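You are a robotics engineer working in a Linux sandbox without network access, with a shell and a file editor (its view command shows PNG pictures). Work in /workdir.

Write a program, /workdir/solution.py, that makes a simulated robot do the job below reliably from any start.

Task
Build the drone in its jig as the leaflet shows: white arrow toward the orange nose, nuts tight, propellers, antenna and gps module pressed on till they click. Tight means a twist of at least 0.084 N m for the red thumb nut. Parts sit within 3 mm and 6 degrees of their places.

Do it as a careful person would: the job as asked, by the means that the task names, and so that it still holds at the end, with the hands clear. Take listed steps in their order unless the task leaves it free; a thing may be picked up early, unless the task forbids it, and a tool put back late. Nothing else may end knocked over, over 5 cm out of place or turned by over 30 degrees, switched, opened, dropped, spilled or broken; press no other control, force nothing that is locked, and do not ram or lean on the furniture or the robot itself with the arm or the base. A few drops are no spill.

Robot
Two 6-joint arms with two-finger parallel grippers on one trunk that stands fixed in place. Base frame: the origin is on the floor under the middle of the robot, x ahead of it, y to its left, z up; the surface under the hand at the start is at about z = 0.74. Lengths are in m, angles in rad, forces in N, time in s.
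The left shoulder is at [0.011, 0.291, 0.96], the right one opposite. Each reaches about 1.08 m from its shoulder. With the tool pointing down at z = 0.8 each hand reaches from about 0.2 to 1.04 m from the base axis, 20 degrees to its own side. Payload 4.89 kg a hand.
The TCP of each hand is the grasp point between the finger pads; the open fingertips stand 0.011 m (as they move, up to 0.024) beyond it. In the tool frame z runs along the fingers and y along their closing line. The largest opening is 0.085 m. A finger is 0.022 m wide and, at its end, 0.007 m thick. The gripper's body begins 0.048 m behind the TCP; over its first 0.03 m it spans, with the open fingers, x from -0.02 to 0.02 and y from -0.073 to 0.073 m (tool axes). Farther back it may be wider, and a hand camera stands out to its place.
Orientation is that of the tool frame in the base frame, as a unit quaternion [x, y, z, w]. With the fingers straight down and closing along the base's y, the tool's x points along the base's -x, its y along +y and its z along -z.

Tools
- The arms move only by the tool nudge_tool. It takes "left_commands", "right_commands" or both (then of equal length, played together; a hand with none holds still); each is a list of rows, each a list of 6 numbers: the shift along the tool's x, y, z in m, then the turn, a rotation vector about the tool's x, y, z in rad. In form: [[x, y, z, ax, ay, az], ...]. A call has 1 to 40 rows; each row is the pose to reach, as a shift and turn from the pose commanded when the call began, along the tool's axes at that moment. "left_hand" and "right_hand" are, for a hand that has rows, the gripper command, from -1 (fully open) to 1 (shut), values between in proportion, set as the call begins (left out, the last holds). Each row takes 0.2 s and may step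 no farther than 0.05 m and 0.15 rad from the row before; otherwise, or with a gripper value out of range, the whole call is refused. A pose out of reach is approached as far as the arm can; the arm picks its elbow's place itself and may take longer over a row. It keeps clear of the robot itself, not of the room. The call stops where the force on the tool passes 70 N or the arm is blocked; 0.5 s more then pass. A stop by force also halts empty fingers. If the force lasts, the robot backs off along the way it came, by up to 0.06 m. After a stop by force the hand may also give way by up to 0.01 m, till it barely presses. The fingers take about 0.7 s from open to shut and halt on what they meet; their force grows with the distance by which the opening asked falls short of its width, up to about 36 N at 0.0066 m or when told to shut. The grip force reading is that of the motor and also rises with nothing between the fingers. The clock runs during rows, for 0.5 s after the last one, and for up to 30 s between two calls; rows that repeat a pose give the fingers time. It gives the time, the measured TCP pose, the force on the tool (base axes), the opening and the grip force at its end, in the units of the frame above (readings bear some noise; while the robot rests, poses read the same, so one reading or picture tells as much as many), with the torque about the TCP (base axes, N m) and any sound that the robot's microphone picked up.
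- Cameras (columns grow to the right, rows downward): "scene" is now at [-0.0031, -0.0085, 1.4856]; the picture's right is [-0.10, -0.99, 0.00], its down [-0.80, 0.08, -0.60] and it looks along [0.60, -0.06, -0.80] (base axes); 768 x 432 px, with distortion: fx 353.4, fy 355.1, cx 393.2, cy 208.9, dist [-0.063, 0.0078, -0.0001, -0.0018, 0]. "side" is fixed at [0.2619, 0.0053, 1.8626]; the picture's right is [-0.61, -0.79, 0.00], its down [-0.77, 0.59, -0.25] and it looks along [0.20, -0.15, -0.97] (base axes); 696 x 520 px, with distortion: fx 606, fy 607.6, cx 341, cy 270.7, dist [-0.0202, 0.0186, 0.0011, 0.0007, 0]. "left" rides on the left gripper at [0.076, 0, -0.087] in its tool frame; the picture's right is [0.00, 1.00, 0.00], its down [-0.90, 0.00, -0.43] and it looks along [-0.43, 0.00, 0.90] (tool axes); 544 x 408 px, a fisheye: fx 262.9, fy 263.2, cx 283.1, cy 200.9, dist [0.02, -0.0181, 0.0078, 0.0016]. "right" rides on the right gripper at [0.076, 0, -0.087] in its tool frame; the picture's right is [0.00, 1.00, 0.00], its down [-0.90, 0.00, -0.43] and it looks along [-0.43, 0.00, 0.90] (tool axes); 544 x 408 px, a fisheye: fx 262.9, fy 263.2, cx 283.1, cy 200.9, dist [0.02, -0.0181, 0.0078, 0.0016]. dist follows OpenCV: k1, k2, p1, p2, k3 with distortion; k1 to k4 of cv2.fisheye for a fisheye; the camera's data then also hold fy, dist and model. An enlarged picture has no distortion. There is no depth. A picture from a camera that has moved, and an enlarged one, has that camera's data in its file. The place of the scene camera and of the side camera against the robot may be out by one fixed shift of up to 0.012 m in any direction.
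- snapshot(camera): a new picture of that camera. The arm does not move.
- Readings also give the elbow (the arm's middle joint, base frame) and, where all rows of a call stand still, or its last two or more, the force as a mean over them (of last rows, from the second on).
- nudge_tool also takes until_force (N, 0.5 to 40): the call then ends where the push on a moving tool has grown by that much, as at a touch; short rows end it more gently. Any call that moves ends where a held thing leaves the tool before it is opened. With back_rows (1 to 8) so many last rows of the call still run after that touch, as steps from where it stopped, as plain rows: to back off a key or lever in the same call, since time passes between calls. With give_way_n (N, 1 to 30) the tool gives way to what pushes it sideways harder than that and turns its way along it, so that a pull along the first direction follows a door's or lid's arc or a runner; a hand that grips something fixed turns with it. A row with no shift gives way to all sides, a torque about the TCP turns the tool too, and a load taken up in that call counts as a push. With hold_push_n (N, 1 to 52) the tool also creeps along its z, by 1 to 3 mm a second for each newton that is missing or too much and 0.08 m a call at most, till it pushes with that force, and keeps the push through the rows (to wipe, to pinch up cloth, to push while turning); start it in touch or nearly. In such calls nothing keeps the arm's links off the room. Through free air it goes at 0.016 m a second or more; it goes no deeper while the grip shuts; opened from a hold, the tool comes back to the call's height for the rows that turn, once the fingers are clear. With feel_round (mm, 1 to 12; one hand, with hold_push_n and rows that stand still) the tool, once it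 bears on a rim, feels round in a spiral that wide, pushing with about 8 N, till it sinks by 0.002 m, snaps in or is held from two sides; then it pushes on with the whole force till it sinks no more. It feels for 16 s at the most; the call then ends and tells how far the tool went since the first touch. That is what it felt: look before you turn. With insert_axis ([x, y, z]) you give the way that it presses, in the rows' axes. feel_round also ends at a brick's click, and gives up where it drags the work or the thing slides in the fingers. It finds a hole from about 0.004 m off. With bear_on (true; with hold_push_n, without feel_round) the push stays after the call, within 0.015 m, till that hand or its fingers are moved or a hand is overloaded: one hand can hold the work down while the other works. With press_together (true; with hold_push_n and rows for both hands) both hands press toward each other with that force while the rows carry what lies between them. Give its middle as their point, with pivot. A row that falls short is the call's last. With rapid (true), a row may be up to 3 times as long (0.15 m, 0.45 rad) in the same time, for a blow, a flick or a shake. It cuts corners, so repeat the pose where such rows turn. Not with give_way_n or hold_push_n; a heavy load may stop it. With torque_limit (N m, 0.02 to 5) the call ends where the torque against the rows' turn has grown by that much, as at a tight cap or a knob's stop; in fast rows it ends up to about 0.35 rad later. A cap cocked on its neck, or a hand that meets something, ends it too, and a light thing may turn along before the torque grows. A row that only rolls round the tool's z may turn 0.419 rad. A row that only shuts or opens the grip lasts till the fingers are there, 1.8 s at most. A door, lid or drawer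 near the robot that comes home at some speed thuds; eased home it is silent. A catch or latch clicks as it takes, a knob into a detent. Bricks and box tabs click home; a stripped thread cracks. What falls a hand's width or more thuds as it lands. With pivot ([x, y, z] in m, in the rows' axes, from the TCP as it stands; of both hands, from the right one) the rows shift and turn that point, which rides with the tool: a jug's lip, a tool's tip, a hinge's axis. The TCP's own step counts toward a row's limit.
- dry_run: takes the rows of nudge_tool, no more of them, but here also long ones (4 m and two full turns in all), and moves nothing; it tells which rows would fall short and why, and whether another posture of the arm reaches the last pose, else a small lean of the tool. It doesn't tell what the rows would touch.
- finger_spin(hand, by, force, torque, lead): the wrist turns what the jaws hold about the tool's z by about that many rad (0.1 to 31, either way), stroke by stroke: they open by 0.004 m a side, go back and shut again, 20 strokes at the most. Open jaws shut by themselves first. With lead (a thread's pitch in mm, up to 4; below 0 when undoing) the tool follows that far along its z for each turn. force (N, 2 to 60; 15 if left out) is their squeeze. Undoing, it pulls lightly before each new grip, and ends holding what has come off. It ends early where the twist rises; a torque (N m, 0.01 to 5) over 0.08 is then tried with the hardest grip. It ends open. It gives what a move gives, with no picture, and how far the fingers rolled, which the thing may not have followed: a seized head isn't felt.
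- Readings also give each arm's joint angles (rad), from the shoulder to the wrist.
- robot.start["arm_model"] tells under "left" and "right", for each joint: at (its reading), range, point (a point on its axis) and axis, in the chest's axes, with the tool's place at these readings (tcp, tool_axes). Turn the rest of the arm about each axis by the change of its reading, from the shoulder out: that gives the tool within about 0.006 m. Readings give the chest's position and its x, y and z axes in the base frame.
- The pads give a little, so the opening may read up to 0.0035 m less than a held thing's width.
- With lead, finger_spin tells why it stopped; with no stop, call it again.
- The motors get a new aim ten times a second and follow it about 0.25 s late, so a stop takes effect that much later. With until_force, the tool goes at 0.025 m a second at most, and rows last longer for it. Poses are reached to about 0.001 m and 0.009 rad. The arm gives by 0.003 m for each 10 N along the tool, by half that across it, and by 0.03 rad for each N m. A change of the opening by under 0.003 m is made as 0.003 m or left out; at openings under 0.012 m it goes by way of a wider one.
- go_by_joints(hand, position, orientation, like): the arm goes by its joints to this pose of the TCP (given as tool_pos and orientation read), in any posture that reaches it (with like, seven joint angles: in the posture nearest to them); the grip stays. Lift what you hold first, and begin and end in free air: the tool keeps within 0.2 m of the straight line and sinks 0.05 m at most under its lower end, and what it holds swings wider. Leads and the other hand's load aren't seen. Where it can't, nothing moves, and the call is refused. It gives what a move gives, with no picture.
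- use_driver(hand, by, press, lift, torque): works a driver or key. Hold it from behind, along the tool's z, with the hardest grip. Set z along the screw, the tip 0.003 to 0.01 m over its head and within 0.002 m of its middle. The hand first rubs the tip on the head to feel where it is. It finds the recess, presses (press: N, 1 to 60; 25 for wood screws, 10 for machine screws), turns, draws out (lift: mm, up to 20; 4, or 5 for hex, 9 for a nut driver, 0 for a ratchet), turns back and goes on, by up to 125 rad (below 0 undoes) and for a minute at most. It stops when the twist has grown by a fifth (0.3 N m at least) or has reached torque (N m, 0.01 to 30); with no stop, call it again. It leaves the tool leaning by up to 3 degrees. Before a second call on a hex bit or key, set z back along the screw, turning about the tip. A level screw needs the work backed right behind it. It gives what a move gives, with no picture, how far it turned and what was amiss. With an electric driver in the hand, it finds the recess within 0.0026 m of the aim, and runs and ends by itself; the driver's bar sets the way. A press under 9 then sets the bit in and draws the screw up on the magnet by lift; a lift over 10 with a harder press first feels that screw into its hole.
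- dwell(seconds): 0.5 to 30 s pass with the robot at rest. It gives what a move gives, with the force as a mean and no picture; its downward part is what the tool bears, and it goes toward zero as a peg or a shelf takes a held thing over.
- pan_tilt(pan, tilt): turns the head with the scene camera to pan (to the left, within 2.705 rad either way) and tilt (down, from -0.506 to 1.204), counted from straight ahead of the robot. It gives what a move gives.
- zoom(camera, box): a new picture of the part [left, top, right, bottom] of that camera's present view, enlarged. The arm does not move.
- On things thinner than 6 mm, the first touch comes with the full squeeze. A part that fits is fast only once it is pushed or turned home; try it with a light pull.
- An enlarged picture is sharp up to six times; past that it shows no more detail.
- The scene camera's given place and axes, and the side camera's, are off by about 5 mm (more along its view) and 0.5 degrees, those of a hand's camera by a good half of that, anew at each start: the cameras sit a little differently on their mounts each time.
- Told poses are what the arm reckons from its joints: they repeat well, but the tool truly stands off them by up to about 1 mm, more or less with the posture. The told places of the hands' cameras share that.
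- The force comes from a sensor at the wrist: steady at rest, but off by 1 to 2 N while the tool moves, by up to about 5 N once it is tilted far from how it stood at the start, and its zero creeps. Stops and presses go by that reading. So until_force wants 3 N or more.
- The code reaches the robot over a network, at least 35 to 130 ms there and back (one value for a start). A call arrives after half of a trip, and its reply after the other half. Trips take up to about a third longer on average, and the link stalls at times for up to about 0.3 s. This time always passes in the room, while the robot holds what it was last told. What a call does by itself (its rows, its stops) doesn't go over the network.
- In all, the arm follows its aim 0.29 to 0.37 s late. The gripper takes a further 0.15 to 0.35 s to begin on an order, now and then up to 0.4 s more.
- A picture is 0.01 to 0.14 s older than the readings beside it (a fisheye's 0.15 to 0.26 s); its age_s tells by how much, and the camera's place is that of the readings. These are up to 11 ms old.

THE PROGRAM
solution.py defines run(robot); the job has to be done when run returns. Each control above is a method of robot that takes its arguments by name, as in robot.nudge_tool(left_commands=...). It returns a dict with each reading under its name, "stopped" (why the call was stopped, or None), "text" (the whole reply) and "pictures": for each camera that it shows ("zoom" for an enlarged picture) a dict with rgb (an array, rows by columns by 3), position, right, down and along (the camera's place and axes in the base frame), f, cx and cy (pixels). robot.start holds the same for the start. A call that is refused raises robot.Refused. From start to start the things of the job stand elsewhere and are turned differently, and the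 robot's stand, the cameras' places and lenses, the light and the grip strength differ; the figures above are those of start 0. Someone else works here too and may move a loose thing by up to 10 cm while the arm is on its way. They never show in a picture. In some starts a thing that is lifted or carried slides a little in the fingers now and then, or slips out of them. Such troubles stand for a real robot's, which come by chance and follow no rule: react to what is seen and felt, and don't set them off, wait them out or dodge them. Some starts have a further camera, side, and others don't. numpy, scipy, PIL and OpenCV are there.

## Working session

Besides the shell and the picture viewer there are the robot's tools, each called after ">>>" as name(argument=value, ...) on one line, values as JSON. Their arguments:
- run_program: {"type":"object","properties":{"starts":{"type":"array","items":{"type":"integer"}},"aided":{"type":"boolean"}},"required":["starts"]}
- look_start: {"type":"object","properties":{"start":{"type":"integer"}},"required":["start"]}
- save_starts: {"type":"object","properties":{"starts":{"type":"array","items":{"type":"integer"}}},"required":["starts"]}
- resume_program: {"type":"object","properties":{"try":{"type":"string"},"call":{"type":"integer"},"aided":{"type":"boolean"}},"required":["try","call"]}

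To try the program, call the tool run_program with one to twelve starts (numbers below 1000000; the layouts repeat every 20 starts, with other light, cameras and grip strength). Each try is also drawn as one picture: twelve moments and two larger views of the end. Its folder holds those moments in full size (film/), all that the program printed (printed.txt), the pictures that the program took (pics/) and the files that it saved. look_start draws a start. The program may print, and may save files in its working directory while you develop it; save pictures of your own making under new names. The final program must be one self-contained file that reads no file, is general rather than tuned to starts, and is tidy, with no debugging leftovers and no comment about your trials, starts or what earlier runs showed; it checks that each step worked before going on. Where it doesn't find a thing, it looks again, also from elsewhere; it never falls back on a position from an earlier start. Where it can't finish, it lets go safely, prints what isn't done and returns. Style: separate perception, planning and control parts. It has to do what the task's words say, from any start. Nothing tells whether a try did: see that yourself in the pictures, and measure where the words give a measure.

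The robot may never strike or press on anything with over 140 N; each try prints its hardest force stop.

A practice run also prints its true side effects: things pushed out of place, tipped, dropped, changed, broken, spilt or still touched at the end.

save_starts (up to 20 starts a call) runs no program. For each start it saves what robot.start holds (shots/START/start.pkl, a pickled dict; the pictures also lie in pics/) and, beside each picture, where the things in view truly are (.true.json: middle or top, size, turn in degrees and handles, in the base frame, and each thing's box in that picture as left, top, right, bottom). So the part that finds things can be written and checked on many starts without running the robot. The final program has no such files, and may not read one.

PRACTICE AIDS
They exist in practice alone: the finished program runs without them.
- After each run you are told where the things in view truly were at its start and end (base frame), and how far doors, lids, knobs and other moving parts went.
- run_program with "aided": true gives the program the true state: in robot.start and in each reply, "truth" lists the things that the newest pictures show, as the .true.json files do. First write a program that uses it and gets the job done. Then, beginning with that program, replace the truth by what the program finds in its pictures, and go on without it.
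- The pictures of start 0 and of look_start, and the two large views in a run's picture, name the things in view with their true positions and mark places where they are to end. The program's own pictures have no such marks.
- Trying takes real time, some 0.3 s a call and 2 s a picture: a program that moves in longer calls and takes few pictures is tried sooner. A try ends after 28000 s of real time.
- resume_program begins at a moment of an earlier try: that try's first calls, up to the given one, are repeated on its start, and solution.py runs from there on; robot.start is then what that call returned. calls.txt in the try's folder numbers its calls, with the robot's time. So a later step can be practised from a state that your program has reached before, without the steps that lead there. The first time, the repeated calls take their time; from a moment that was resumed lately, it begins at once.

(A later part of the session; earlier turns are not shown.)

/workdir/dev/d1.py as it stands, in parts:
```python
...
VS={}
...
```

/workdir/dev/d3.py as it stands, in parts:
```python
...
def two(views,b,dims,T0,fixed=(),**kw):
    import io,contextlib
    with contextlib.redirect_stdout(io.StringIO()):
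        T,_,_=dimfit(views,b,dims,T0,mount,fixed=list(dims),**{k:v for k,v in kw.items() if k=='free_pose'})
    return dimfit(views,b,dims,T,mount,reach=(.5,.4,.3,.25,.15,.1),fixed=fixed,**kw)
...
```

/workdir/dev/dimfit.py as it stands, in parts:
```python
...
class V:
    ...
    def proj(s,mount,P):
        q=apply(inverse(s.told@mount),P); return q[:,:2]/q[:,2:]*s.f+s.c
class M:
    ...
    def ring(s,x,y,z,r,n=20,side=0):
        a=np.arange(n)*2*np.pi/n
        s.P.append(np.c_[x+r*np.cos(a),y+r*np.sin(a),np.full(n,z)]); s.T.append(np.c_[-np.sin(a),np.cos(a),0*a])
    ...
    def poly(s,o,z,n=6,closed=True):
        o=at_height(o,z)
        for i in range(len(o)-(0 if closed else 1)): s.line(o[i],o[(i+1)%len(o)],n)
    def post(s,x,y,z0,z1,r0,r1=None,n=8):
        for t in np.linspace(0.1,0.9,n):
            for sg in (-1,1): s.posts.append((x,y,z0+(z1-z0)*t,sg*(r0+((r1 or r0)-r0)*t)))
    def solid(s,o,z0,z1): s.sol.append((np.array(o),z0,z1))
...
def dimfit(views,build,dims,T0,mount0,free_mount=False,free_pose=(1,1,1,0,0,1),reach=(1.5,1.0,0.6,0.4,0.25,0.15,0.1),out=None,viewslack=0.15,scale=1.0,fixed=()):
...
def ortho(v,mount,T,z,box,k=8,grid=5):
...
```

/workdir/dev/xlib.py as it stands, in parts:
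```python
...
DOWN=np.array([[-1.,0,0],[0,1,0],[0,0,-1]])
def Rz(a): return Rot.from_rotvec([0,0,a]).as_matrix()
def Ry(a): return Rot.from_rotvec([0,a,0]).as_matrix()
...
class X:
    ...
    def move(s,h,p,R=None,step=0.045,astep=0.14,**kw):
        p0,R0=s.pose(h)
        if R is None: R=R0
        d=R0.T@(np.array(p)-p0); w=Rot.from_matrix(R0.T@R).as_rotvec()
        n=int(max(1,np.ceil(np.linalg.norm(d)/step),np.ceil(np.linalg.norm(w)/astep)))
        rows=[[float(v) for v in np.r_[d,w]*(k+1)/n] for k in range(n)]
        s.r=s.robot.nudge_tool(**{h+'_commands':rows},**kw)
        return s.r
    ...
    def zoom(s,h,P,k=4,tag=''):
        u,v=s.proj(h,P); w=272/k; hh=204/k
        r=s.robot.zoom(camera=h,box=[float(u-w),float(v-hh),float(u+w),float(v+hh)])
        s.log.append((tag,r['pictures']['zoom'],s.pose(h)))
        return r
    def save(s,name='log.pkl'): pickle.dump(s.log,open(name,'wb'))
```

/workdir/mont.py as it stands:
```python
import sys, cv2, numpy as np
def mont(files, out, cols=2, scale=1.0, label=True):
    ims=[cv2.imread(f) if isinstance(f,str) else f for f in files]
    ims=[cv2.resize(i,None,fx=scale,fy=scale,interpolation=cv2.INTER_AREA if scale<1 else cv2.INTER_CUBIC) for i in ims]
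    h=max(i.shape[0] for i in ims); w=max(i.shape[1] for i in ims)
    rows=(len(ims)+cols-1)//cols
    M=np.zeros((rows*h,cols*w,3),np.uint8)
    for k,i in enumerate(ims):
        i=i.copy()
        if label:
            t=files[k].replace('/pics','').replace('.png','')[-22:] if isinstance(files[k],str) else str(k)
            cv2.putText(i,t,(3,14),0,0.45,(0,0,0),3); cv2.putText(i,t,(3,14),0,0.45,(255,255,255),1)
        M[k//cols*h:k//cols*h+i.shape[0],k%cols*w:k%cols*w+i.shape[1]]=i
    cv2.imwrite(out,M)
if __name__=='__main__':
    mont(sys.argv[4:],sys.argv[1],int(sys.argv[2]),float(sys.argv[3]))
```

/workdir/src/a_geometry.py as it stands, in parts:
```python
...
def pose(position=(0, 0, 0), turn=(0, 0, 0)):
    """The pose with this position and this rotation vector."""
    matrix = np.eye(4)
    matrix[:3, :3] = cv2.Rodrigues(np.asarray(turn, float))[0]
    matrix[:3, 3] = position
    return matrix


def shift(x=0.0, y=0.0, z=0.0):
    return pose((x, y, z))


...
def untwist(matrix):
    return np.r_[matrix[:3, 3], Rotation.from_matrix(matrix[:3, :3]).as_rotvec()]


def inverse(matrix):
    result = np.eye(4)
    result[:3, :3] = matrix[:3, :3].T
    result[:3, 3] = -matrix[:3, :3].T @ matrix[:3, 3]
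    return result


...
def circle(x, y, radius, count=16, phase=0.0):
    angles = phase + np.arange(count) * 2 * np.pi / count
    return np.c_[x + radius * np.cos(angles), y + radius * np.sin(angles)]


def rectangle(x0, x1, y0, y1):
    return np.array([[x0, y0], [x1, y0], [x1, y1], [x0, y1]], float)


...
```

View /tmp/a.png

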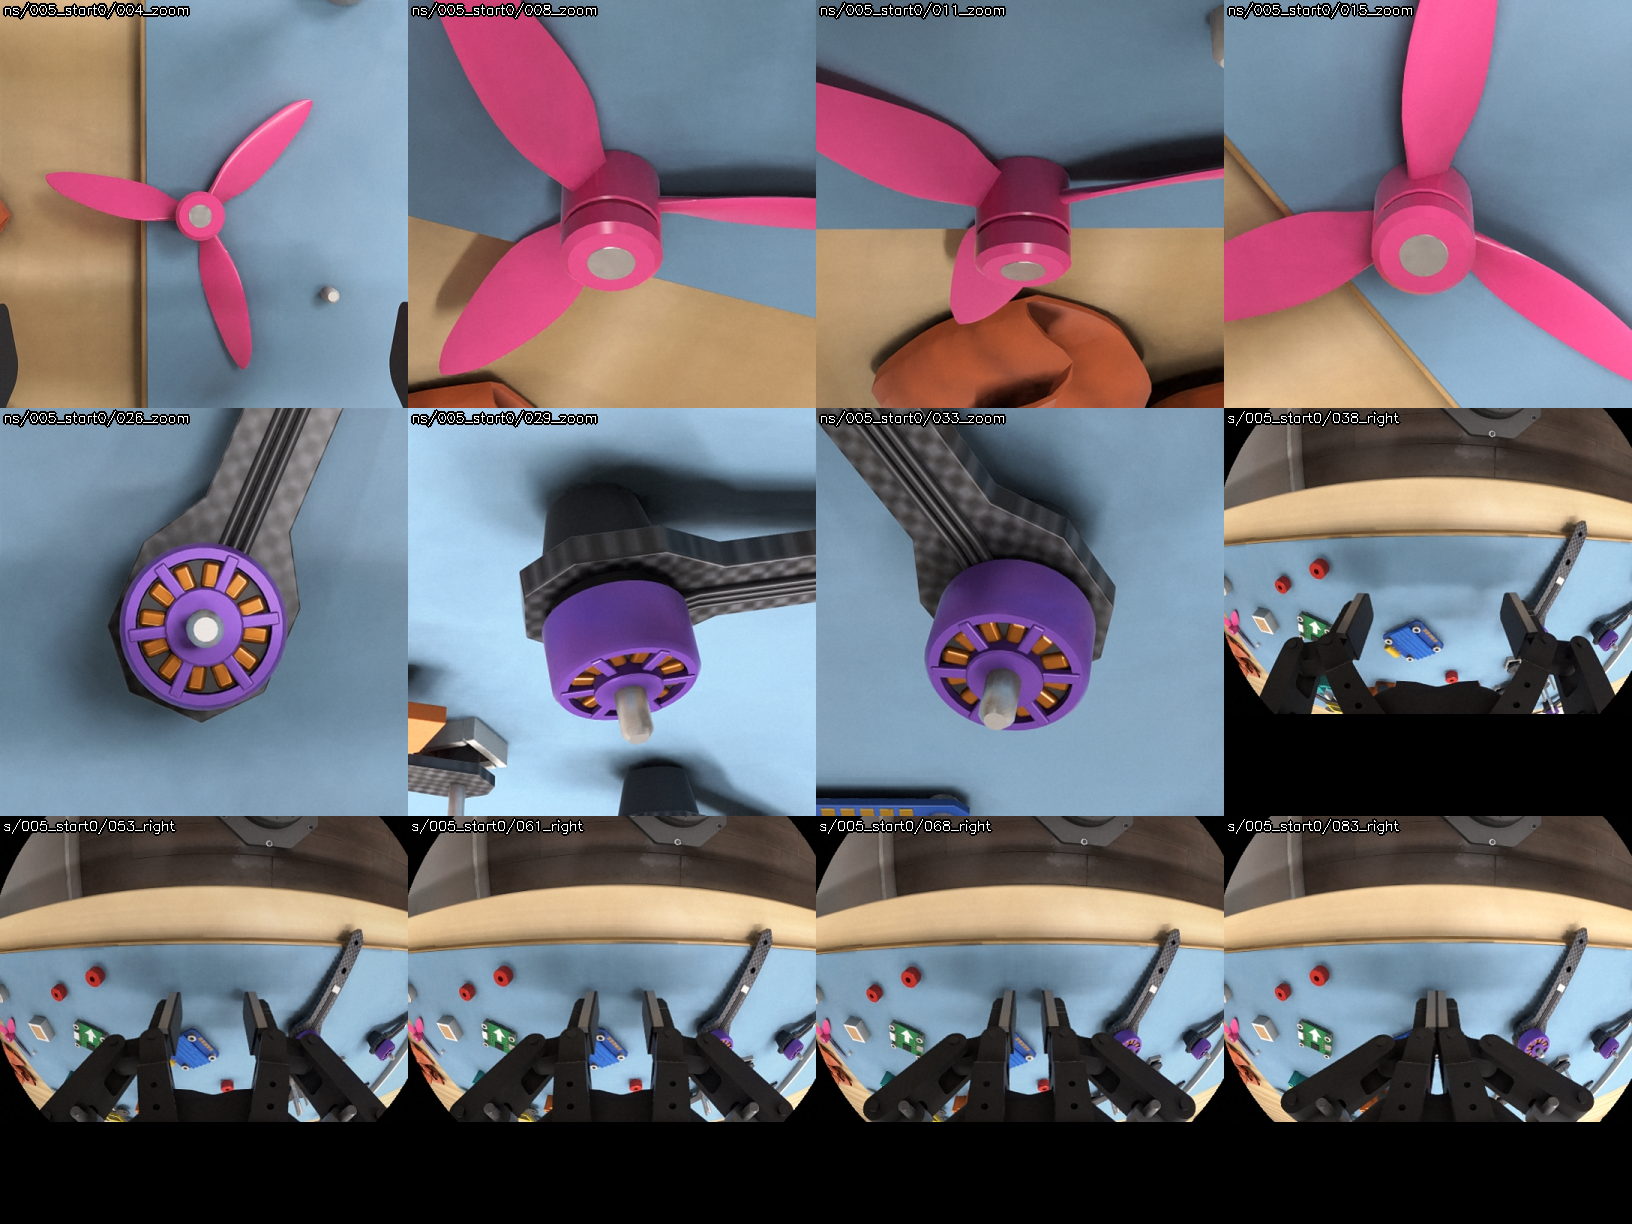

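```bash
cd /workdir/dev; cat > d4.py <<'E'
from d3 import *
L2=pickle.load(open('/workdir/runs/005_start0/log.pkl','rb'))
W={}
for e in L2:
    if e[0]!='fingers': W.setdefault(e[0],[]).append(V(e[1]))
def arm(m,d):
    h=[(d.x0,0),(d.x1,d.w),(d.x2,d.w),(d.x3,d.W),(d.x4,d.W),(d.x5,d.e)]
    o=np.array([(x,-y) for x,y in h]+h[:0:-1]); m.poly(o,0,8); m.solid(o,-5,0); m.poly(o[:3],-d.th,8,False);m.poly(np.r_[o[-2:],o[:1]],-d.th,8,False)
    m.ring(0,0,0,d.r1); m.ring(d.h,0,0,d.r2); m.poly(rectangle(d.c0,d.c1,-d.cw,d.cw),d.cz,4)
    m.post(d.m,0,d.mz0+1,d.mz-1.5,d.mr); m.ring(d.m,0,d.mz0,d.mr,30); m.solid(circle(d.m,0,d.mr,24),0,d.mz-0.7); m.ring(d.m,0,d.mz,d.ri,30); m.ring(d.m,0,d.mz2,d.mr,30)
    m.post(d.m,0,16,21,d.sr); m.ring(d.m,0,d.sz,d.st,12); m.solid(circle(d.m,0,2.5),0,22); m.ring(d.m,0,d.bz,d.br)
    m.post(d.m,0,-17,-6,d.f0,d.f1); m.solid(circle(d.m,0,7),-18,-5); m.ring(d.m,0,d.fz,d.f0)
T=pickle.load(open('arm0.pkl','rb'))
T,_,D=two(VS['arm']+W['motor'],arm,dict(x0=-35,x1=-27.3,w=7,x2=45,x3=54,W=13,x4=68,x5=76.5,e=6.5,th=5,r1=2.5,r2=2.1,h=-23.5,c0=12.5,c1=17.5,cw=3.5,cz=2,m=63,mz0=2,mz=14,mz2=13.3,mr=11.4,ri=9.6,sr=2.5,sz=24,st=1.5,bz=14.5,br=5,f0=6.5,f1=8.5,fz=-18),T,free_pose=(1,1,1,1,1,1),out='/tmp/a.png',scale=0.42)
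def prop(m,d):
    m.ring(0,0,0,d.dot); m.ring(0,0,d.z0,d.rt,30); m.ring(0,0,d.z1,d.r,30); m.post(0,0,-10,-2,d.r); m.solid(circle(0,0,d.r,24),-17,d.z1); m.ring(0,0,d.z2,d.r,30);m.ring(0,0,d.z3,d.r,30)
T,_,D=two(W['prop']+VS['prop'][:3],prop,dict(dot=3,z0=-0.2,rt=5.3,z1=-1.4,r=6.5,z2=-6,z3=-17),pose((548.96,-539.1,767)),out='/tmp/b.png',scale=0.6)
cv2.imwrite('/tmp/c.png',ortho(W['prop'][0],mount,T,-12.5,(-55,55,-55,55),k=6))
for v in W['conv']:
    print(v.f,v.c); dimfit([v],fc,dict(p=15.16,ro=3.36,ri=1.95,a=18.85,z=-4.1,az=-3.8,x0=-2,x1=7.9,x2=17.5,w=2.55,h=7.05,c0=-15.9,c1=-5.9,cw=5,cz=-2.9,uw=6,u0=12.9,u1=18.8,uz=-1),pose((516.97,-356.37,759.6),(0,0,2.731)),mount,fixed='p ro ri a z az x0 x1 x2 w h c0 c1 cw cz uw u0 u1 uz'.split(),viewslack=1e-4)
E
python3 d4.py | grep -v -e '^p=15' -e 'shifts ..0.0, ' ; cd ..; python3 mont.py /tmp/a2.png 2 0.8 /tmp/a.png /tmp/c.png
```

```text
pose [ 4.38141e+02 -1.34991e+02  7.58888e+02  1.20000e-02 -1.81000e-01
 -4.12000e-01] support 0.82
x0=-34.90 x1=-27.46 w=6.92 x2=44.51 x3=54.43 W=12.91 x4=68.36 x5=76.35 e=5.94 th=4.87 r1=2.57 r2=2.10 h=-23.51 c0=12.68 c1=17.72 cw=3.48 cz=1.75 m=62.43 mz0=3.29 mz=14.64 mz2=13.66 mr=11.70 ri=9.44 sr=2.48 sz=23.99 st=1.59 bz=15.77 br=5.48 f0=7.90 f1=8.58(+-1.0) fz=-17.86(+-0.3)
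view shifts [[-0.02, -0.07, -0.04], [0.02, 0.12, 0.13], [-0.28, -0.2, -0.13], [0.23, 0.06, -0.06], [0.05, 0.07, -0.02], [-0.21, 0.1, -0.02], [0.2, -0.08, 0.14]]
pose [ 5.48964e+02 -5.39372e+02  7.66886e+02  0.00000e+00  0.00000e+00
 -1.00000e-03] support 0.85
dot=3.44 z0=-0.01 rt=3.44 z1=-1.33 r=7.46 z2=-5.71 z3=-15.74
265.4 [268.  269.9]
pose [ 517.002 -356.544  758.987    0.       0.       2.731] support 0.70
432.1 [267.9 269.6]
pose [ 517.055 -356.5    759.314    0.       0.       2.731] support 0.89
727.6 [266.5 269.2]
pose [ 517.07  -356.468  759.426    0.       0.       2.732] support 0.93
1006.5 [265.2 268.1]
pose [ 517.089 -356.431  759.572    0.       0.       2.732] support 0.94
1548.1 [261.6 266.9]
pose [ 517.127 -356.474  759.355    0.       0.       2.732] support 0.95
```

View /tmp/a2.png

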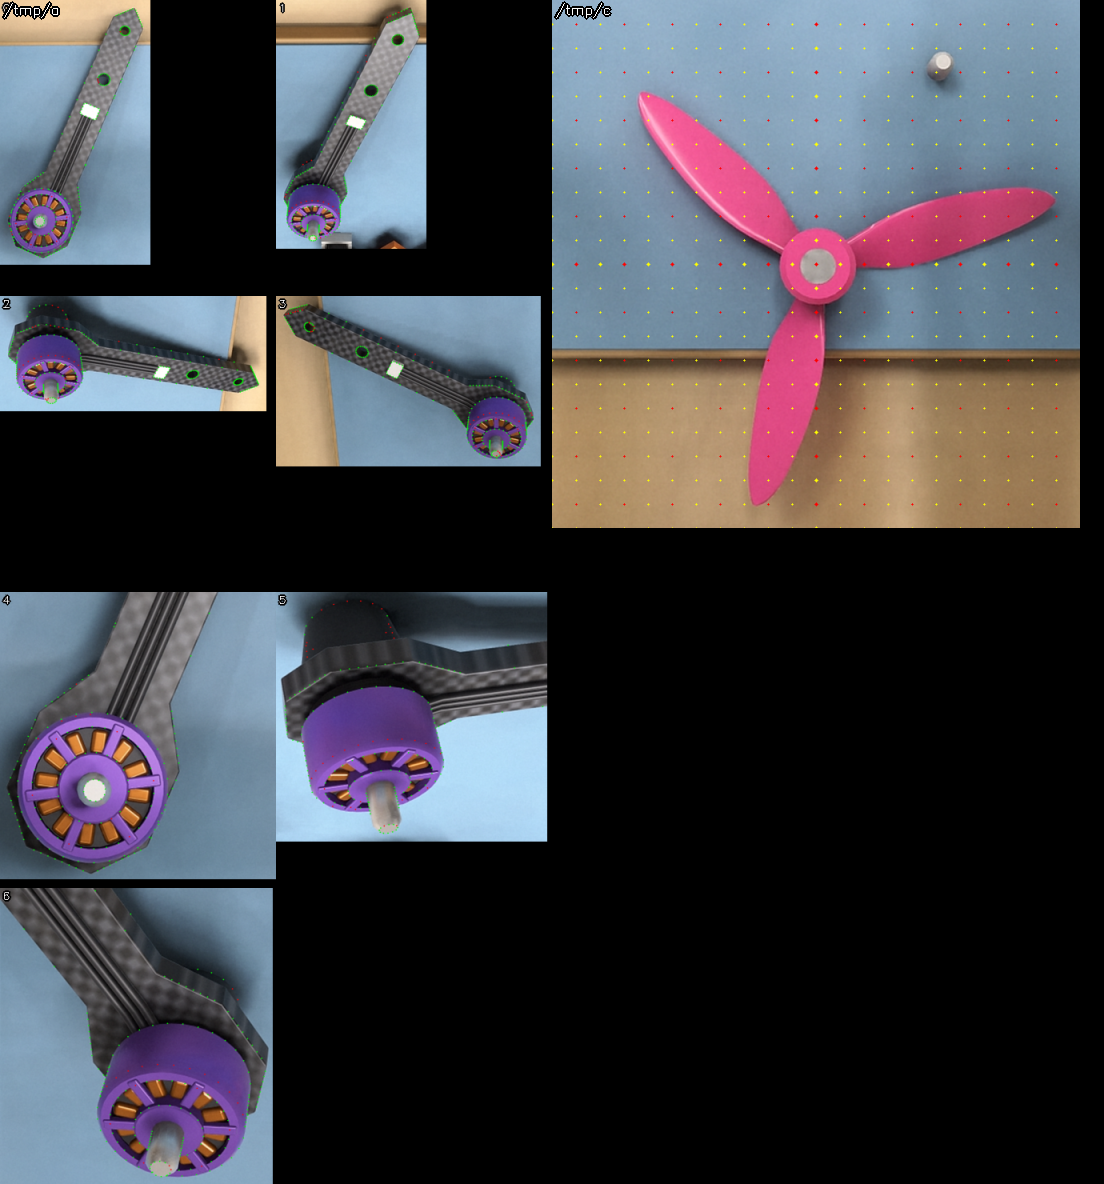

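```bash
cd /workdir
cat > src/d_control.py <<'E'


# ======================================================================================
# Control
# ======================================================================================

class Hand:
    """One arm with its gripper and camera."""

    def __init__(self, rig, name):
        self.rig, self.name = rig, name
        self.arm = ArmModel(rig.robot.start, name)
        self.mount = np.eye(4)      # where the camera truly sits against its told place

    def reading(self, key):
        return self.rig.readings[f"{self.name}_{key}"]

    @property
    def pose(self):
        matrix = shift(*1000 * np.array(self.reading("tool_pos")))
        matrix[:3, :3] = Rotation.from_quat(self.reading("orientation")).as_matrix()
        return matrix

    @property
    def opening(self):
        return 1000 * self.reading("grip_width")

    @property
    def force(self):
        return np.array(self.reading("ft_force"), float)

    @property
    def joints(self):
        return np.array(self.reading("joint angles"), float)

    def rows(self, poses):
        back = inverse(self.pose)
        return [(untwist(back @ p) * [1e-3, 1e-3, 1e-3, 1, 1, 1]).tolist() for p in poses]

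    def play(self, poses, opening=None, **options):
        """One call that takes the tool through these poses."""
        options[f"{self.name}_commands"] = self.rows(poses)
        if opening is not None:
            options[f"{self.name}_hand"] = float(np.clip(1 - 2 * opening / MAX_OPENING, -1, 1))
        return self.rig.call("nudge_tool", **options)
E
cat dev/xlib.py > solution.py; cat >> solution.py <<'E'
def shot(x,h,box,tag):
    r=x.robot.zoom(camera=h,box=[float(b) for b in box]); x.log.append((tag,h,r['pictures']['zoom'],x.pose(h),x.r[h+'_grip_width']))
def view(x,h,P,yaw,tilt,off,tag):
    R=Rz(yaw)@Ry(-tilt)@DOWN
    p=np.array(P)-R@np.array(off)
    x.move(h,p,R,step=0.1,astep=0.35,rapid=True)
    x.r=x.robot.dwell(seconds=0.5)
    u,v=x.proj(h,P); w=88
    shot(x,h,[u-w,v-w,u+w,v+w],tag)
def run(robot):
    T0=time.time()
    x=X(robot)
    c=[t for t in robot.start['truth'] if 'clamp' in t['name']][0]['centre']
    J=np.array([c[0]-0.1152,c[1]+0.1806,0.775])
    for h,s in (('left',1),('right',-1)):
        x.move(h,[J[0]-0.005,J[1]+s*0.25,1.09],DOWN,step=0.1,astep=0.35,rapid=True)
    x.r=robot.dwell(seconds=0.5)
    for h in ('left','right'):
        shot(x,h,[100,15,315,250],'survey'); shot(x,h,[251,15,466,250],'survey')
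    for h,s in (('left',1),('right',-1)):
        o='right' if h=='left' else 'left'
        x.move(o,[J[0]-0.1,J[1]-s*0.38,1.05],DOWN,step=0.1,astep=0.35,rapid=True)
        x.move(h,J+[0,0,0.15],DOWN,step=0.1,astep=0.35,rapid=True)
        view(x,h,J,-1.6,0,[0.04,0.04,0.09],'cal')
        view(x,h,J,0,0.4,[0.02,0,0.10],'cal')
        view(x,h,J,0,-0.35,[0.0,0,0.10],'cal')
        view(x,h,J,1.6,0,[0.04,-0.04,0.09],'cal')
        view(x,h,J,0,0,[0.02,0,0.08],'val')
        x.move(h,J+[0,0,0.2],DOWN,step=0.1,astep=0.35,rapid=True)
    p=J+[0,0,0.1]
    for k in range(4):
        x.move(h,p,DOWN); e=(x.pose(h)[0]-p)*1000; w=Rot.from_matrix(x.pose(h)[1]@DOWN.T).as_rotvec()
        print(e.round(1),(w*1000).round(1),end='; ')
    x.save(); print(time.time()-T0, x.r['clock'], time.time()%10000)
E
```

```text
(no output)
```

>>> run_program(starts=[0,1,2,3], aided=true)

```text
start 0: the program ran to its end; ended at 49 s after 47 calls; force stops 0; side effects: none; picture: runs/006_start0/film.png
truly, at the start (base frame, m): motor arm middle [0.425, 0.032, 0.762], turned -60.0 degrees; motor arm middle [0.456, -0.144, 0.765], turned -24.0 degrees; motor arm middle [0.512, -0.007, 0.766], turned -71.0 degrees; motor arm middle [0.694, -0.006, 0.766], turned -40.0 degrees; silver clamp plate middle [0.71, -0.3, 0.76], turned -90.0 degrees; blue speed controller middle [0.521, -0.259, 0.754], turned -147.0 degrees; green flight controller middle [0.517, -0.357, 0.754], turned -113.0 degrees; orange camera pod middle [0.618, -0.298, 0.762], turned -90.0 degrees; teal tail mount middle [0.615, -0.4, 0.762], turned -90.0 degrees; top plate middle [0.71, -0.402, 0.762], turned -90.0 degrees; red thumb nut middle [0.608, -0.189, 0.755], turned -61.0 degrees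; red thumb nut middle [0.443, -0.323, 0.755], turned -113.0 degrees; red thumb nut middle [0.46, -0.371, 0.755], turned -90.0 degrees; red thumb nut middle [0.578, -0.219, 0.755], turned 23.0 degrees; white gps module middle [0.513, -0.431, 0.757], turned -88.0 degrees; push-in antenna middle [0.47, -0.492, 0.784], turned -90.0 degrees
truly, at the end (base frame, m): motor arm middle [0.425, 0.032, 0.762], turned -60.0 degrees; motor arm middle [0.456, -0.144, 0.765], turned -24.0 degrees; motor arm middle [0.512, -0.007, 0.766], turned -71.0 degrees; motor arm middle [0.694, -0.006, 0.766], turned -40.0 degrees; silver clamp plate middle [0.71, -0.3, 0.76], turned -90.0 degrees; blue speed controller middle [0.521, -0.259, 0.754], turned -147.0 degrees; green flight controller middle [0.517, -0.357, 0.754], turned -113.0 degrees; orange camera pod middle [0.618, -0.298, 0.762], turned -90.0 degrees; teal tail mount middle [0.615, -0.4, 0.762], turned -90.0 degrees; top plate middle [0.71, -0.402, 0.762], turned -90.0 degrees; red thumb nut middle [0.608, -0.189, 0.755], turned -61.0 degrees; red thumb nut middle [0.443, -0.323, 0.755], turned -113.0 degrees; red thumb nut middle [0.46, -0.371, 0.755], turned -90.0 degrees; red thumb nut middle [0.578, -0.219, 0.755], turned 23.0 degrees; white gps module middle [0.513, -0.431, 0.757], turned -88.0 degrees; push-in antenna middle [0.47, -0.492, 0.784], turned -90.0 degrees
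[-0.9 -0.2  0.4] [2. 4. 6.]; [ 0.1 -0.2 -0.2] [ 2.  4. -4.]; [0.2 0.7 0.2] [ 0. -6.  6.]; [ 0.  -0.2  0. ] [ 2.  6. -6.]; 88.30317115783691 48.6 1775.0470476150513

start 1: the program ran to its end; ended at 47 s after 47 calls; force stops 0; side effects: none; picture: runs/006_start1/film.png
truly, at the start (base frame, m): motor arm middle [0.716, 0.011, 0.766], turned -6.0 degrees; motor arm middle [0.745, 0.138, 0.771], turned 90.0 degrees; motor arm middle [0.799, 0.188, 0.766], turned -89.0 degrees; motor arm middle [0.915, 0.169, 0.766], turned 156.0 degrees; silver clamp plate middle [0.91, -0.25, 0.76], turned -90.0 degrees; blue speed controller middle [0.712, -0.208, 0.754], turned 145.0 degrees; green flight controller middle [0.733, -0.305, 0.754], turned -90.0 degrees; orange camera pod middle [0.818, -0.248, 0.762], turned -90.0 degrees; teal tail mount middle [0.815, -0.35, 0.762], turned -90.0 degrees; top plate middle [0.91, -0.352, 0.762], turned -90.0 degrees; red thumb nut middle [0.794, -0.131, 0.755], turned 156.0 degrees; red thumb nut middle [0.692, -0.362, 0.755], turned 140.0 degrees; red thumb nut middle [0.675, -0.33, 0.755], turned 79.0 degrees; red thumb nut middle [0.645, -0.28, 0.755], turned -64.0 degrees; white gps module middle [0.733, -0.368, 0.757], turned -90.0 degrees; push-in antenna middle [0.67, -0.442, 0.784], turned -90.0 degrees
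truly, at the end (base frame, m): motor arm middle [0.716, 0.011, 0.766], turned -6.0 degrees; motor arm middle [0.745, 0.138, 0.771], turned 90.0 degrees; motor arm middle [0.799, 0.188, 0.766], turned -89.0 degrees; motor arm middle [0.915, 0.169, 0.766], turned 156.0 degrees; silver clamp plate middle [0.91, -0.25, 0.76], turned -90.0 degrees; blue speed controller middle [0.712, -0.208, 0.754], turned 145.0 degrees; green flight controller middle [0.733, -0.305, 0.754], turned -90.0 degrees; orange camera pod middle [0.818, -0.248, 0.762], turned -90.0 degrees; teal tail mount middle [0.815, -0.35, 0.762], turned -90.0 degrees; top plate middle [0.91, -0.352, 0.762], turned -90.0 degrees; red thumb nut middle [0.794, -0.131, 0.755], turned 156.0 degrees; red thumb nut middle [0.692, -0.362, 0.755], turned 140.0 degrees; red thumb nut middle [0.675, -0.33, 0.755], turned 79.0 degrees; red thumb nut middle [0.645, -0.28, 0.755], turned -64.0 degrees; white gps module middle [0.733, -0.368, 0.757], turned -90.0 degrees; push-in antenna middle [0.67, -0.442, 0.784], turned -90.0 degrees
[-1.6  1.  -0.6] [-2. -2. -4.]; [ 0.4 -0.5 -0.6] [0. 8. 6.]; [-0.3  0.8  0.6] [-2. -2. -4.]; [-0.3 -0.6  0.2] [ 6. -4. -4.]; 85.132395029068 47.2 1772.3165051937103

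start 2: the program ran to its end; ended at 47 s after 47 calls; force stops 0; side effects: none; picture: runs/006_start2/film.png
truly, at the start (base frame, m): motor arm middle [0.549, 0.213, 0.764], turned 18.0 degrees; motor arm middle [0.573, 0.341, 0.766], turned -133.0 degrees; motor arm middle [0.72, 0.288, 0.771], turned 90.0 degrees; motor arm middle [0.804, 0.286, 0.771], turned 57.0 degrees; silver clamp plate middle [0.81, -0.1, 0.76], turned -90.0 degrees; blue speed controller middle [0.637, -0.082, 0.754], turned -90.0 degrees; green flight controller middle [0.596, -0.153, 0.754], turned -55.0 degrees; orange camera pod middle [0.718, -0.098, 0.762], turned -90.0 degrees; teal tail mount middle [0.715, -0.2, 0.762], turned 16.0 degrees; top plate middle [0.81, -0.202, 0.762], turned -90.0 degrees; red thumb nut middle [0.609, -0.02, 0.755], turned -101.0 degrees; red thumb nut middle [0.558, -0.254, 0.755], turned -34.0 degrees; red thumb nut middle [0.57, 0.015, 0.755], turned -130.0 degrees; red thumb nut middle [0.603, 0.01, 0.755], turned -108.0 degrees; white gps module middle [0.614, -0.24, 0.757], turned -44.0 degrees; push-in antenna middle [0.57, -0.292, 0.784], turned -90.0 degrees
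truly, at the end (base frame, m): motor arm middle [0.549, 0.213, 0.764], turned 18.0 degrees; motor arm middle [0.573, 0.341, 0.766], turned -133.0 degrees; motor arm middle [0.72, 0.288, 0.771], turned 90.0 degrees; motor arm middle [0.804, 0.286, 0.771], turned 57.0 degrees; silver clamp plate middle [0.81, -0.1, 0.76], turned -90.0 degrees; blue speed controller middle [0.637, -0.082, 0.754], turned -90.0 degrees; green flight controller middle [0.596, -0.153, 0.754], turned -55.0 degrees; orange camera pod middle [0.718, -0.098, 0.762], turned -90.0 degrees; teal tail mount middle [0.715, -0.2, 0.762], turned 16.0 degrees; top plate middle [0.81, -0.202, 0.762], turned -90.0 degrees; red thumb nut middle [0.609, -0.02, 0.755], turned -101.0 degrees; red thumb nut middle [0.558, -0.254, 0.755], turned -34.0 degrees; red thumb nut middle [0.57, 0.015, 0.755], turned -130.0 degrees; red thumb nut middle [0.603, 0.01, 0.755], turned -108.0 degrees; white gps module middle [0.614, -0.24, 0.757], turned -44.0 degrees; push-in antenna middle [0.57, -0.292, 0.784], turned -90.0 degrees
[ 0.3 -0.3  0.6] [-2.  0.  2.]; [ 0.2 -0.4  0.6] [0. 0. 2.]; [-1.2  0.6 -0.6] [-2.  0. -6.]; [ 0.9 -0.3 -0.4] [8. 0. 2.]; 85.20184993743896 47.0 1764.6987857818604

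start 3: the program ran to its end; ended at 47 s after 47 calls; force stops 0; side effects: none; picture: runs/006_start3/film.png
truly, at the start (base frame, m): motor arm middle [0.57, 0.138, 0.771], turned 90.0 degrees; motor arm middle [0.591, -0.071, 0.766], turned 82.0 degrees; motor arm middle [0.686, 0.19, 0.766], turned -45.0 degrees; motor arm middle [0.767, 0.026, 0.766], turned -147.0 degrees; silver clamp plate middle [0.81, -0.25, 0.76], turned -90.0 degrees; blue speed controller middle [0.626, -0.225, 0.754], turned -169.0 degrees; green flight controller middle [0.617, -0.321, 0.754], turned -68.0 degrees; orange camera pod middle [0.73, -0.213, 0.762], turned -91.0 degrees; teal tail mount middle [0.715, -0.35, 0.762], turned -90.0 degrees; top plate middle [0.81, -0.352, 0.762], turned -90.0 degrees; red thumb nut middle [0.685, 0.009, 0.755], turned -84.0 degrees; red thumb nut middle [0.542, -0.14, 0.755], turned -120.0 degrees; red thumb nut middle [0.595, -0.158, 0.755], turned 112.0 degrees; red thumb nut middle [0.56, -0.369, 0.755], turned -90.0 degrees; white gps module middle [0.6, -0.389, 0.757], turned -156.0 degrees; push-in antenna middle [0.57, -0.442, 0.784], turned -90.0 degrees
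truly, at the end (base frame, m): motor arm middle [0.57, 0.138, 0.771], turned 90.0 degrees; motor arm middle [0.591, -0.071, 0.766], turned 82.0 degrees; motor arm middle [0.686, 0.19, 0.766], turned -45.0 degrees; motor arm middle [0.767, 0.026, 0.766], turned -147.0 degrees; silver clamp plate middle [0.81, -0.25, 0.76], turned -90.0 degrees; blue speed controller middle [0.626, -0.225, 0.754], turned -169.0 degrees; green flight controller middle [0.617, -0.321, 0.754], turned -68.0 degrees; orange camera pod middle [0.73, -0.213, 0.762], turned -91.0 degrees; teal tail mount middle [0.715, -0.35, 0.762], turned -90.0 degrees; top plate middle [0.81, -0.352, 0.762], turned -90.0 degrees; red thumb nut middle [0.685, 0.009, 0.755], turned -84.0 degrees; red thumb nut middle [0.542, -0.14, 0.755], turned -120.0 degrees; red thumb nut middle [0.595, -0.158, 0.755], turned 112.0 degrees; red thumb nut middle [0.56, -0.369, 0.755], turned -90.0 degrees; white gps module middle [0.6, -0.389, 0.757], turned -156.0 degrees; push-in antenna middle [0.57, -0.442, 0.784], turned -90.0 degrees
[-0.7  0.2  0.4] [ 0.  6. -4.]; [ 0.3 -0.  -0.1] [0. 4. 6.]; [-0.  -0.1 -0.4] [-2. -6. -4.]; [ 0.1 -0.1 -0.3] [0. 4. 6.]; 88.22131443023682 47.0 1774.4020891189575
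```

```bash
cd /workdir; tail -n 3 runs/00[6-9]*/printed.txt
```

```text
==> runs/006_start0/printed.txt <==
[-0.9 -0.2  0.4] [2. 4. 6.]; [ 0.1 -0.2 -0.2] [ 2.  4. -4.]; [0.2 0.7 0.2] [ 0. -6.  6.]; [ 0.  -0.2  0. ] [ 2.  6. -6.]; 88.30317115783691 48.6 1775.0470476150513

==> runs/006_start1/printed.txt <==
[-1.6  1.  -0.6] [-2. -2. -4.]; [ 0.4 -0.5 -0.6] [0. 8. 6.]; [-0.3  0.8  0.6] [-2. -2. -4.]; [-0.3 -0.6  0.2] [ 6. -4. -4.]; 85.132395029068 47.2 1772.3165051937103

==> runs/006_start2/printed.txt <==
[ 0.3 -0.3  0.6] [-2.  0.  2.]; [ 0.2 -0.4  0.6] [0. 0. 2.]; [-1.2  0.6 -0.6] [-2.  0. -6.]; [ 0.9 -0.3 -0.4] [8. 0. 2.]; 85.20184993743896 47.0 1764.6987857818604

==> runs/006_start3/printed.txt <==
[-0.7  0.2  0.4] [ 0.  6. -4.]; [ 0.3 -0.  -0.1] [0. 4. 6.]; [-0.  -0.1 -0.4] [-2. -6. -4.]; [ 0.1 -0.1 -0.3] [0. 4. 6.]; 88.22131443023682 47.0 1774.4020891189575
```

```bash
cd /workdir
cat dev/xlib.py > solution.py; cat >> solution.py <<'E'
def run(robot):
    x=X(robot); h='right'
    p=np.array([0.6,-0.15,0.9])
    x.move(h,p,DOWN)
    def rep(tag):
        e=(x.pose(h)[0]-p)*1000; w=Rot.from_matrix(x.pose(h)[1]@DOWN.T).as_rotvec()
        print(tag,e.round(1).tolist(),(w*1000).round().astype(int).tolist(),(np.array(x.r[h+'_joint angles'])*1000).round().astype(int)[[0,1,3,4,5,6]]%100,x.r['clock'])
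    def nud(d,n=1,hold=0,**kw):
        x.r=robot.nudge_tool(right_commands=[[float(v)*(k+1)/n for v in d] for k in range(n)]+[list(map(float,d))]*hold,**kw)
    rep('start')
    for k in range(3): x.r=robot.dwell(seconds=0.5); rep('dwell')
    for k in range(3): nud([0]*6); rep('zero')
    for k in range(8): nud([-0.0002,0,0,0,0,0]); rep('+x.2')
    for k in range(8): nud([0.0002,0,0,0,0,0]); rep('-x.2')
    for k in range(4): nud([0,0.0005,0,0,0,0]); rep('+y.5')
    for k in range(4): nud([0,-0.0005,0,0,0,0]); rep('-y.5')
    for k in range(5): nud([0,0,0.005,0,0,0],2); rep('down5')
    for k in range(2): nud([0,0,-0.025,0,0,0],2); rep('up25');nud([0,0,0.025,0,0,0],5,until_force=5); rep('down25')
    for k in range(3): nud([0,0,0,0,0,0.004]); rep('yaw-4')
    for k in range(3): nud([0,0,0,0,0,-0.004]); rep('yaw+4')
    x.r=robot.dwell(seconds=5); rep('dwell5')
    print(robot.dry_run(right_commands=[[0,0,0,0,0,3.5]])['text'])
    try: nud([0,0,0,0,0,2.5],8); nud([0,0,0,0,0,-4.5],12); rep('big')
    except robot.Refused as e: print(e)
E
```

```text
(no output)
```

>>> run_program(starts=[0], aided=true)

```text
start 0: the program ran to its end; ended at 57 s after 50 calls; force stops 0; side effects: none; picture: runs/007_start0/film.png
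truly, at the start (base frame, m): motor arm middle [0.425, 0.032, 0.762], turned -60.0 degrees; motor arm middle [0.456, -0.144, 0.765], turned -24.0 degrees; motor arm middle [0.512, -0.007, 0.766], turned -71.0 degrees; motor arm middle [0.694, -0.006, 0.766], turned -40.0 degrees; silver clamp plate middle [0.71, -0.3, 0.76], turned -90.0 degrees; blue speed controller middle [0.521, -0.259, 0.754], turned -147.0 degrees; green flight controller middle [0.517, -0.357, 0.754], turned -113.0 degrees; orange camera pod middle [0.618, -0.298, 0.762], turned -90.0 degrees; teal tail mount middle [0.615, -0.4, 0.762], turned -90.0 degrees; top plate middle [0.71, -0.402, 0.762], turned -90.0 degrees; red thumb nut middle [0.608, -0.189, 0.755], turned -61.0 degrees; red thumb nut middle [0.443, -0.323, 0.755], turned -113.0 degrees; red thumb nut middle [0.46, -0.371, 0.755], turned -90.0 degrees; red thumb nut middle [0.578, -0.219, 0.755], turned 23.0 degrees; white gps module middle [0.513, -0.431, 0.757], turned -88.0 degrees; push-in antenna middle [0.47, -0.492, 0.784], turned -90.0 degrees
truly, at the end (base frame, m): motor arm middle [0.425, 0.032, 0.762], turned -60.0 degrees; motor arm middle [0.456, -0.144, 0.765], turned -24.0 degrees; motor arm middle [0.512, -0.007, 0.766], turned -71.0 degrees; motor arm middle [0.694, -0.006, 0.766], turned -40.0 degrees; silver clamp plate middle [0.71, -0.3, 0.76], turned -90.0 degrees; blue speed controller middle [0.521, -0.259, 0.754], turned -147.0 degrees; green flight controller middle [0.517, -0.357, 0.754], turned -113.0 degrees; orange camera pod middle [0.618, -0.298, 0.762], turned -90.0 degrees; teal tail mount middle [0.615, -0.4, 0.762], turned -90.0 degrees; top plate middle [0.71, -0.402, 0.762], turned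 -90.0 degrees; red thumb nut middle [0.608, -0.189, 0.755], turned -61.0 degrees; red thumb nut middle [0.443, -0.323, 0.755], turned -113.0 degrees; red thumb nut middle [0.46, -0.371, 0.755], turned -90.0 degrees; red thumb nut middle [0.578, -0.219, 0.755], turned 23.0 degrees; white gps module middle [0.513, -0.431, 0.757], turned -88.0 degrees; push-in antenna middle [0.47, -0.492, 0.784], turned -90.0 degrees
-0.4, 0.3] [-2, -2, 2] [41 84 58 42 73 39] 10.7
+x.2 [0.8, -0.4, 0.3] [-2, -2, 2] [41 84 58 42 73 39] 11.6
+x.2 [0.8, -0.4, 0.3] [-2, -2, 2] [41 84 58 42 73 39] 12.5
+x.2 [1.7, -0.3, 0.2] [-2, 0, 2] [39 86 54 42 73 39] 13.4
+x.2 [1.7, -0.3, 0.3] [-2, -2, 2] [39 86 54 42 73 39] 14.3
+x.2 [1.7, -0.3, 0.3] [-2, -2, 2] [39 86 54 42 73 39] 15.2
-x.2 [1.7, -0.3, 0.3] [-2, -2, 2] [39 86 54 42 73 39] 16.1
-x.2 [1.7, -0.3, 0.3] [-2, -2, 2] [39 86 54 42 73 39] 17.0
-x.2 [1.7, -0.3, 0.3] [-2, -2, 2] [39 86 54 42 73 39] 17.9
-x.2 [0.7, -0.3, 0.4] [-2, -2, 2] [41 84 58 42 73 39] 18.8
-x.2 [0.7, -0.3, 0.4] [-2, -2, 2] [41 84 58 42 73 39] 19.7
-x.2 [0.7, -0.3, 0.4] [-2, -2, 2] [41 84 58 42 73 39] 20.6
-x.2 [0.7, -0.3, 0.4] [-2, -2, 2] [41 84 58 42 73 39] 21.5
-x.2 [0.7, -0.3, 0.4] [-2, -2, 2] [41 84 58 42 73 39] 22.4
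+y.5 [0.0, -0.2, 0.2] [-2, -2, 2] [41 82 59 43 73 39] 23.3
+y.5 [-0.1, 0.8, 0.2] [-2, 0, 2] [43 84 58 42 74 41] 24.2
+y.5 [-0.1, 0.8, 0.2] [-2, -2, 2] [43 84 58 42 73 41] 25.1
+y.5 [-0.1, 1.7, 0.4] [-2, 0, 2] [44 86 56 42 74 43] 26.0
-y.5 [0.0, 0.6, 0.3] [-2, -2, 2] [43 84 58 42 73 41] 26.9
-y.5 [-0.1, 0.6, 0.3] [-2, -2, 2] [43 84 58 42 73 41] 27.8
-y.5 [-0.3, -0.3, 0.3] [-2, -2, 2] [41 82 59 43 73 39] 28.7
-y.5 [-0.4, -0.3, 0.3] [-2, -2, 2] [41 82 59 43 73 39] 29.6
down5 [0.0, -0.2, -4.5] [-2, -2, 2] [41 89 65 54 73 39] 30.7
down5 [-0.3, -0.3, -9.6] [-2, 0, 2] [41 96 70 66 73 39] 31.8
down5 [-0.1, -0.2, -15.0] [-2, -2, 2] [41  3 75 80 73 39] 32.9
down5 [-0.2, -0.2, -20.2] [-2, 0, 2] [41 10 80 90 73 39] 34.0
down5 [0.0, -0.2, -25.0] [-2, -2, 2] [41 17 85  3 73 39] 35.1
up25 [0.2, -0.3, 0.0] [-2, -2, 2] [41 84 58 43 73 39] 36.2
down25 [0.3, -0.3, -25.0] [-2, 0, 2] [41 19 84  3 73 39] 37.9
up25 [0.2, -0.4, 0.3] [-2, -2, 2] [41 84 59 43 73 39] 39.0
down25 [0.3, -0.4, -24.9] [-2, 0, 2] [41 17 84  3 73 39] 40.7
yaw-4 [0.3, -0.4, -24.9] [-2, 0, -8] [41 17 84  3 73 48] 41.6
yaw-4 [0.3, -0.4, -24.9] [-2, 0, -6] [41 17 84  3 73 48] 42.5
yaw-4 [0.3, -0.4, -24.9] [-2, 0, -18] [41 17 84  3 73 57] 43.5
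yaw+4 [0.3, -0.4, -24.9] [-2, 0, -6] [41 17 84  3 73 48] 44.4
yaw+4 [0.3, -0.4, -24.9] [-2, 0, -8] [41 17 84  3 73 48] 45.3
yaw+4 [0.3, -0.4, -24.9] [-2, 0, 2] [41 17 84  3 73 39] 46.2
dwell5 [0.3, -0.4, -24.9] [-2, 0, 0] [41 17 84  3 73 39] 51.8
right hand would fall short: row 1 (row 1: joint 6 at its end (1 is at the shoulder); short by 0.001 m and 0.663 rad; another posture of the arm reaches the last pose)
big [0.3, -0.4, -24.8] [0, -2, 2000] [39 17 87  6 69 39] 57.3
```

```bash
cd /workdir; head -32 runs/007_start0/printed.txt
```

```text
start [-0.7, 0.0, 0.2] [-6, 2, 2] [43 84 58 38 76 41] 2.1
dwell [-0.4, -0.3, 0.4] [-2, -2, 2] [41 82 59 43 73 39] 3.2
dwell [-0.4, -0.3, 0.4] [-2, -2, 2] [41 82 59 43 73 39] 4.3
dwell [-0.4, -0.3, 0.4] [-2, -2, 2] [41 82 59 43 73 39] 5.3
zero [-0.4, -0.3, 0.4] [-2, -2, 2] [41 82 59 43 73 39] 6.2
zero [-0.4, -0.3, 0.4] [-2, -2, 2] [41 82 59 43 73 39] 7.1
zero [-0.4, -0.3, 0.4] [-2, -2, 2] [41 82 59 43 73 39] 8.0
+x.2 [0.7, -0.4, 0.3] [-2, 0, 2] [41 84 58 42 73 39] 8.9
+x.2 [0.8, -0.4, 0.3] [-2, -2, 2] [41 84 58 42 73 39] 9.8
+x.2 [0.8, -0.4, 0.3] [-2, -2, 2] [41 84 58 42 73 39] 10.7
+x.2 [0.8, -0.4, 0.3] [-2, -2, 2] [41 84 58 42 73 39] 11.6
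+x.2 [0.8, -0.4, 0.3] [-2, -2, 2] [41 84 58 42 73 39] 12.5
+x.2 [1.7, -0.3, 0.2] [-2, 0, 2] [39 86 54 42 73 39] 13.4
+x.2 [1.7, -0.3, 0.3] [-2, -2, 2] [39 86 54 42 73 39] 14.3
+x.2 [1.7, -0.3, 0.3] [-2, -2, 2] [39 86 54 42 73 39] 15.2
-x.2 [1.7, -0.3, 0.3] [-2, -2, 2] [39 86 54 42 73 39] 16.1
-x.2 [1.7, -0.3, 0.3] [-2, -2, 2] [39 86 54 42 73 39] 17.0
-x.2 [1.7, -0.3, 0.3] [-2, -2, 2] [39 86 54 42 73 39] 17.9
-x.2 [0.7, -0.3, 0.4] [-2, -2, 2] [41 84 58 42 73 39] 18.8
-x.2 [0.7, -0.3, 0.4] [-2, -2, 2] [41 84 58 42 73 39] 19.7
-x.2 [0.7, -0.3, 0.4] [-2, -2, 2] [41 84 58 42 73 39] 20.6
-x.2 [0.7, -0.3, 0.4] [-2, -2, 2] [41 84 58 42 73 39] 21.5
-x.2 [0.7, -0.3, 0.4] [-2, -2, 2] [41 84 58 42 73 39] 22.4
+y.5 [0.0, -0.2, 0.2] [-2, -2, 2] [41 82 59 43 73 39] 23.3
+y.5 [-0.1, 0.8, 0.2] [-2, 0, 2] [43 84 58 42 74 41] 24.2
+y.5 [-0.1, 0.8, 0.2] [-2, -2, 2] [43 84 58 42 73 41] 25.1
+y.5 [-0.1, 1.7, 0.4] [-2, 0, 2] [44 86 56 42 74 43] 26.0
-y.5 [0.0, 0.6, 0.3] [-2, -2, 2] [43 84 58 42 73 41] 26.9
-y.5 [-0.1, 0.6, 0.3] [-2, -2, 2] [43 84 58 42 73 41] 27.8
-y.5 [-0.3, -0.3, 0.3] [-2, -2, 2] [41 82 59 43 73 39] 28.7
-y.5 [-0.4, -0.3, 0.3] [-2, -2, 2] [41 82 59 43 73 39] 29.6
down5 [0.0, -0.2, -4.5] [-2, -2, 2] [41 89 65 54 73 39] 30.7
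```

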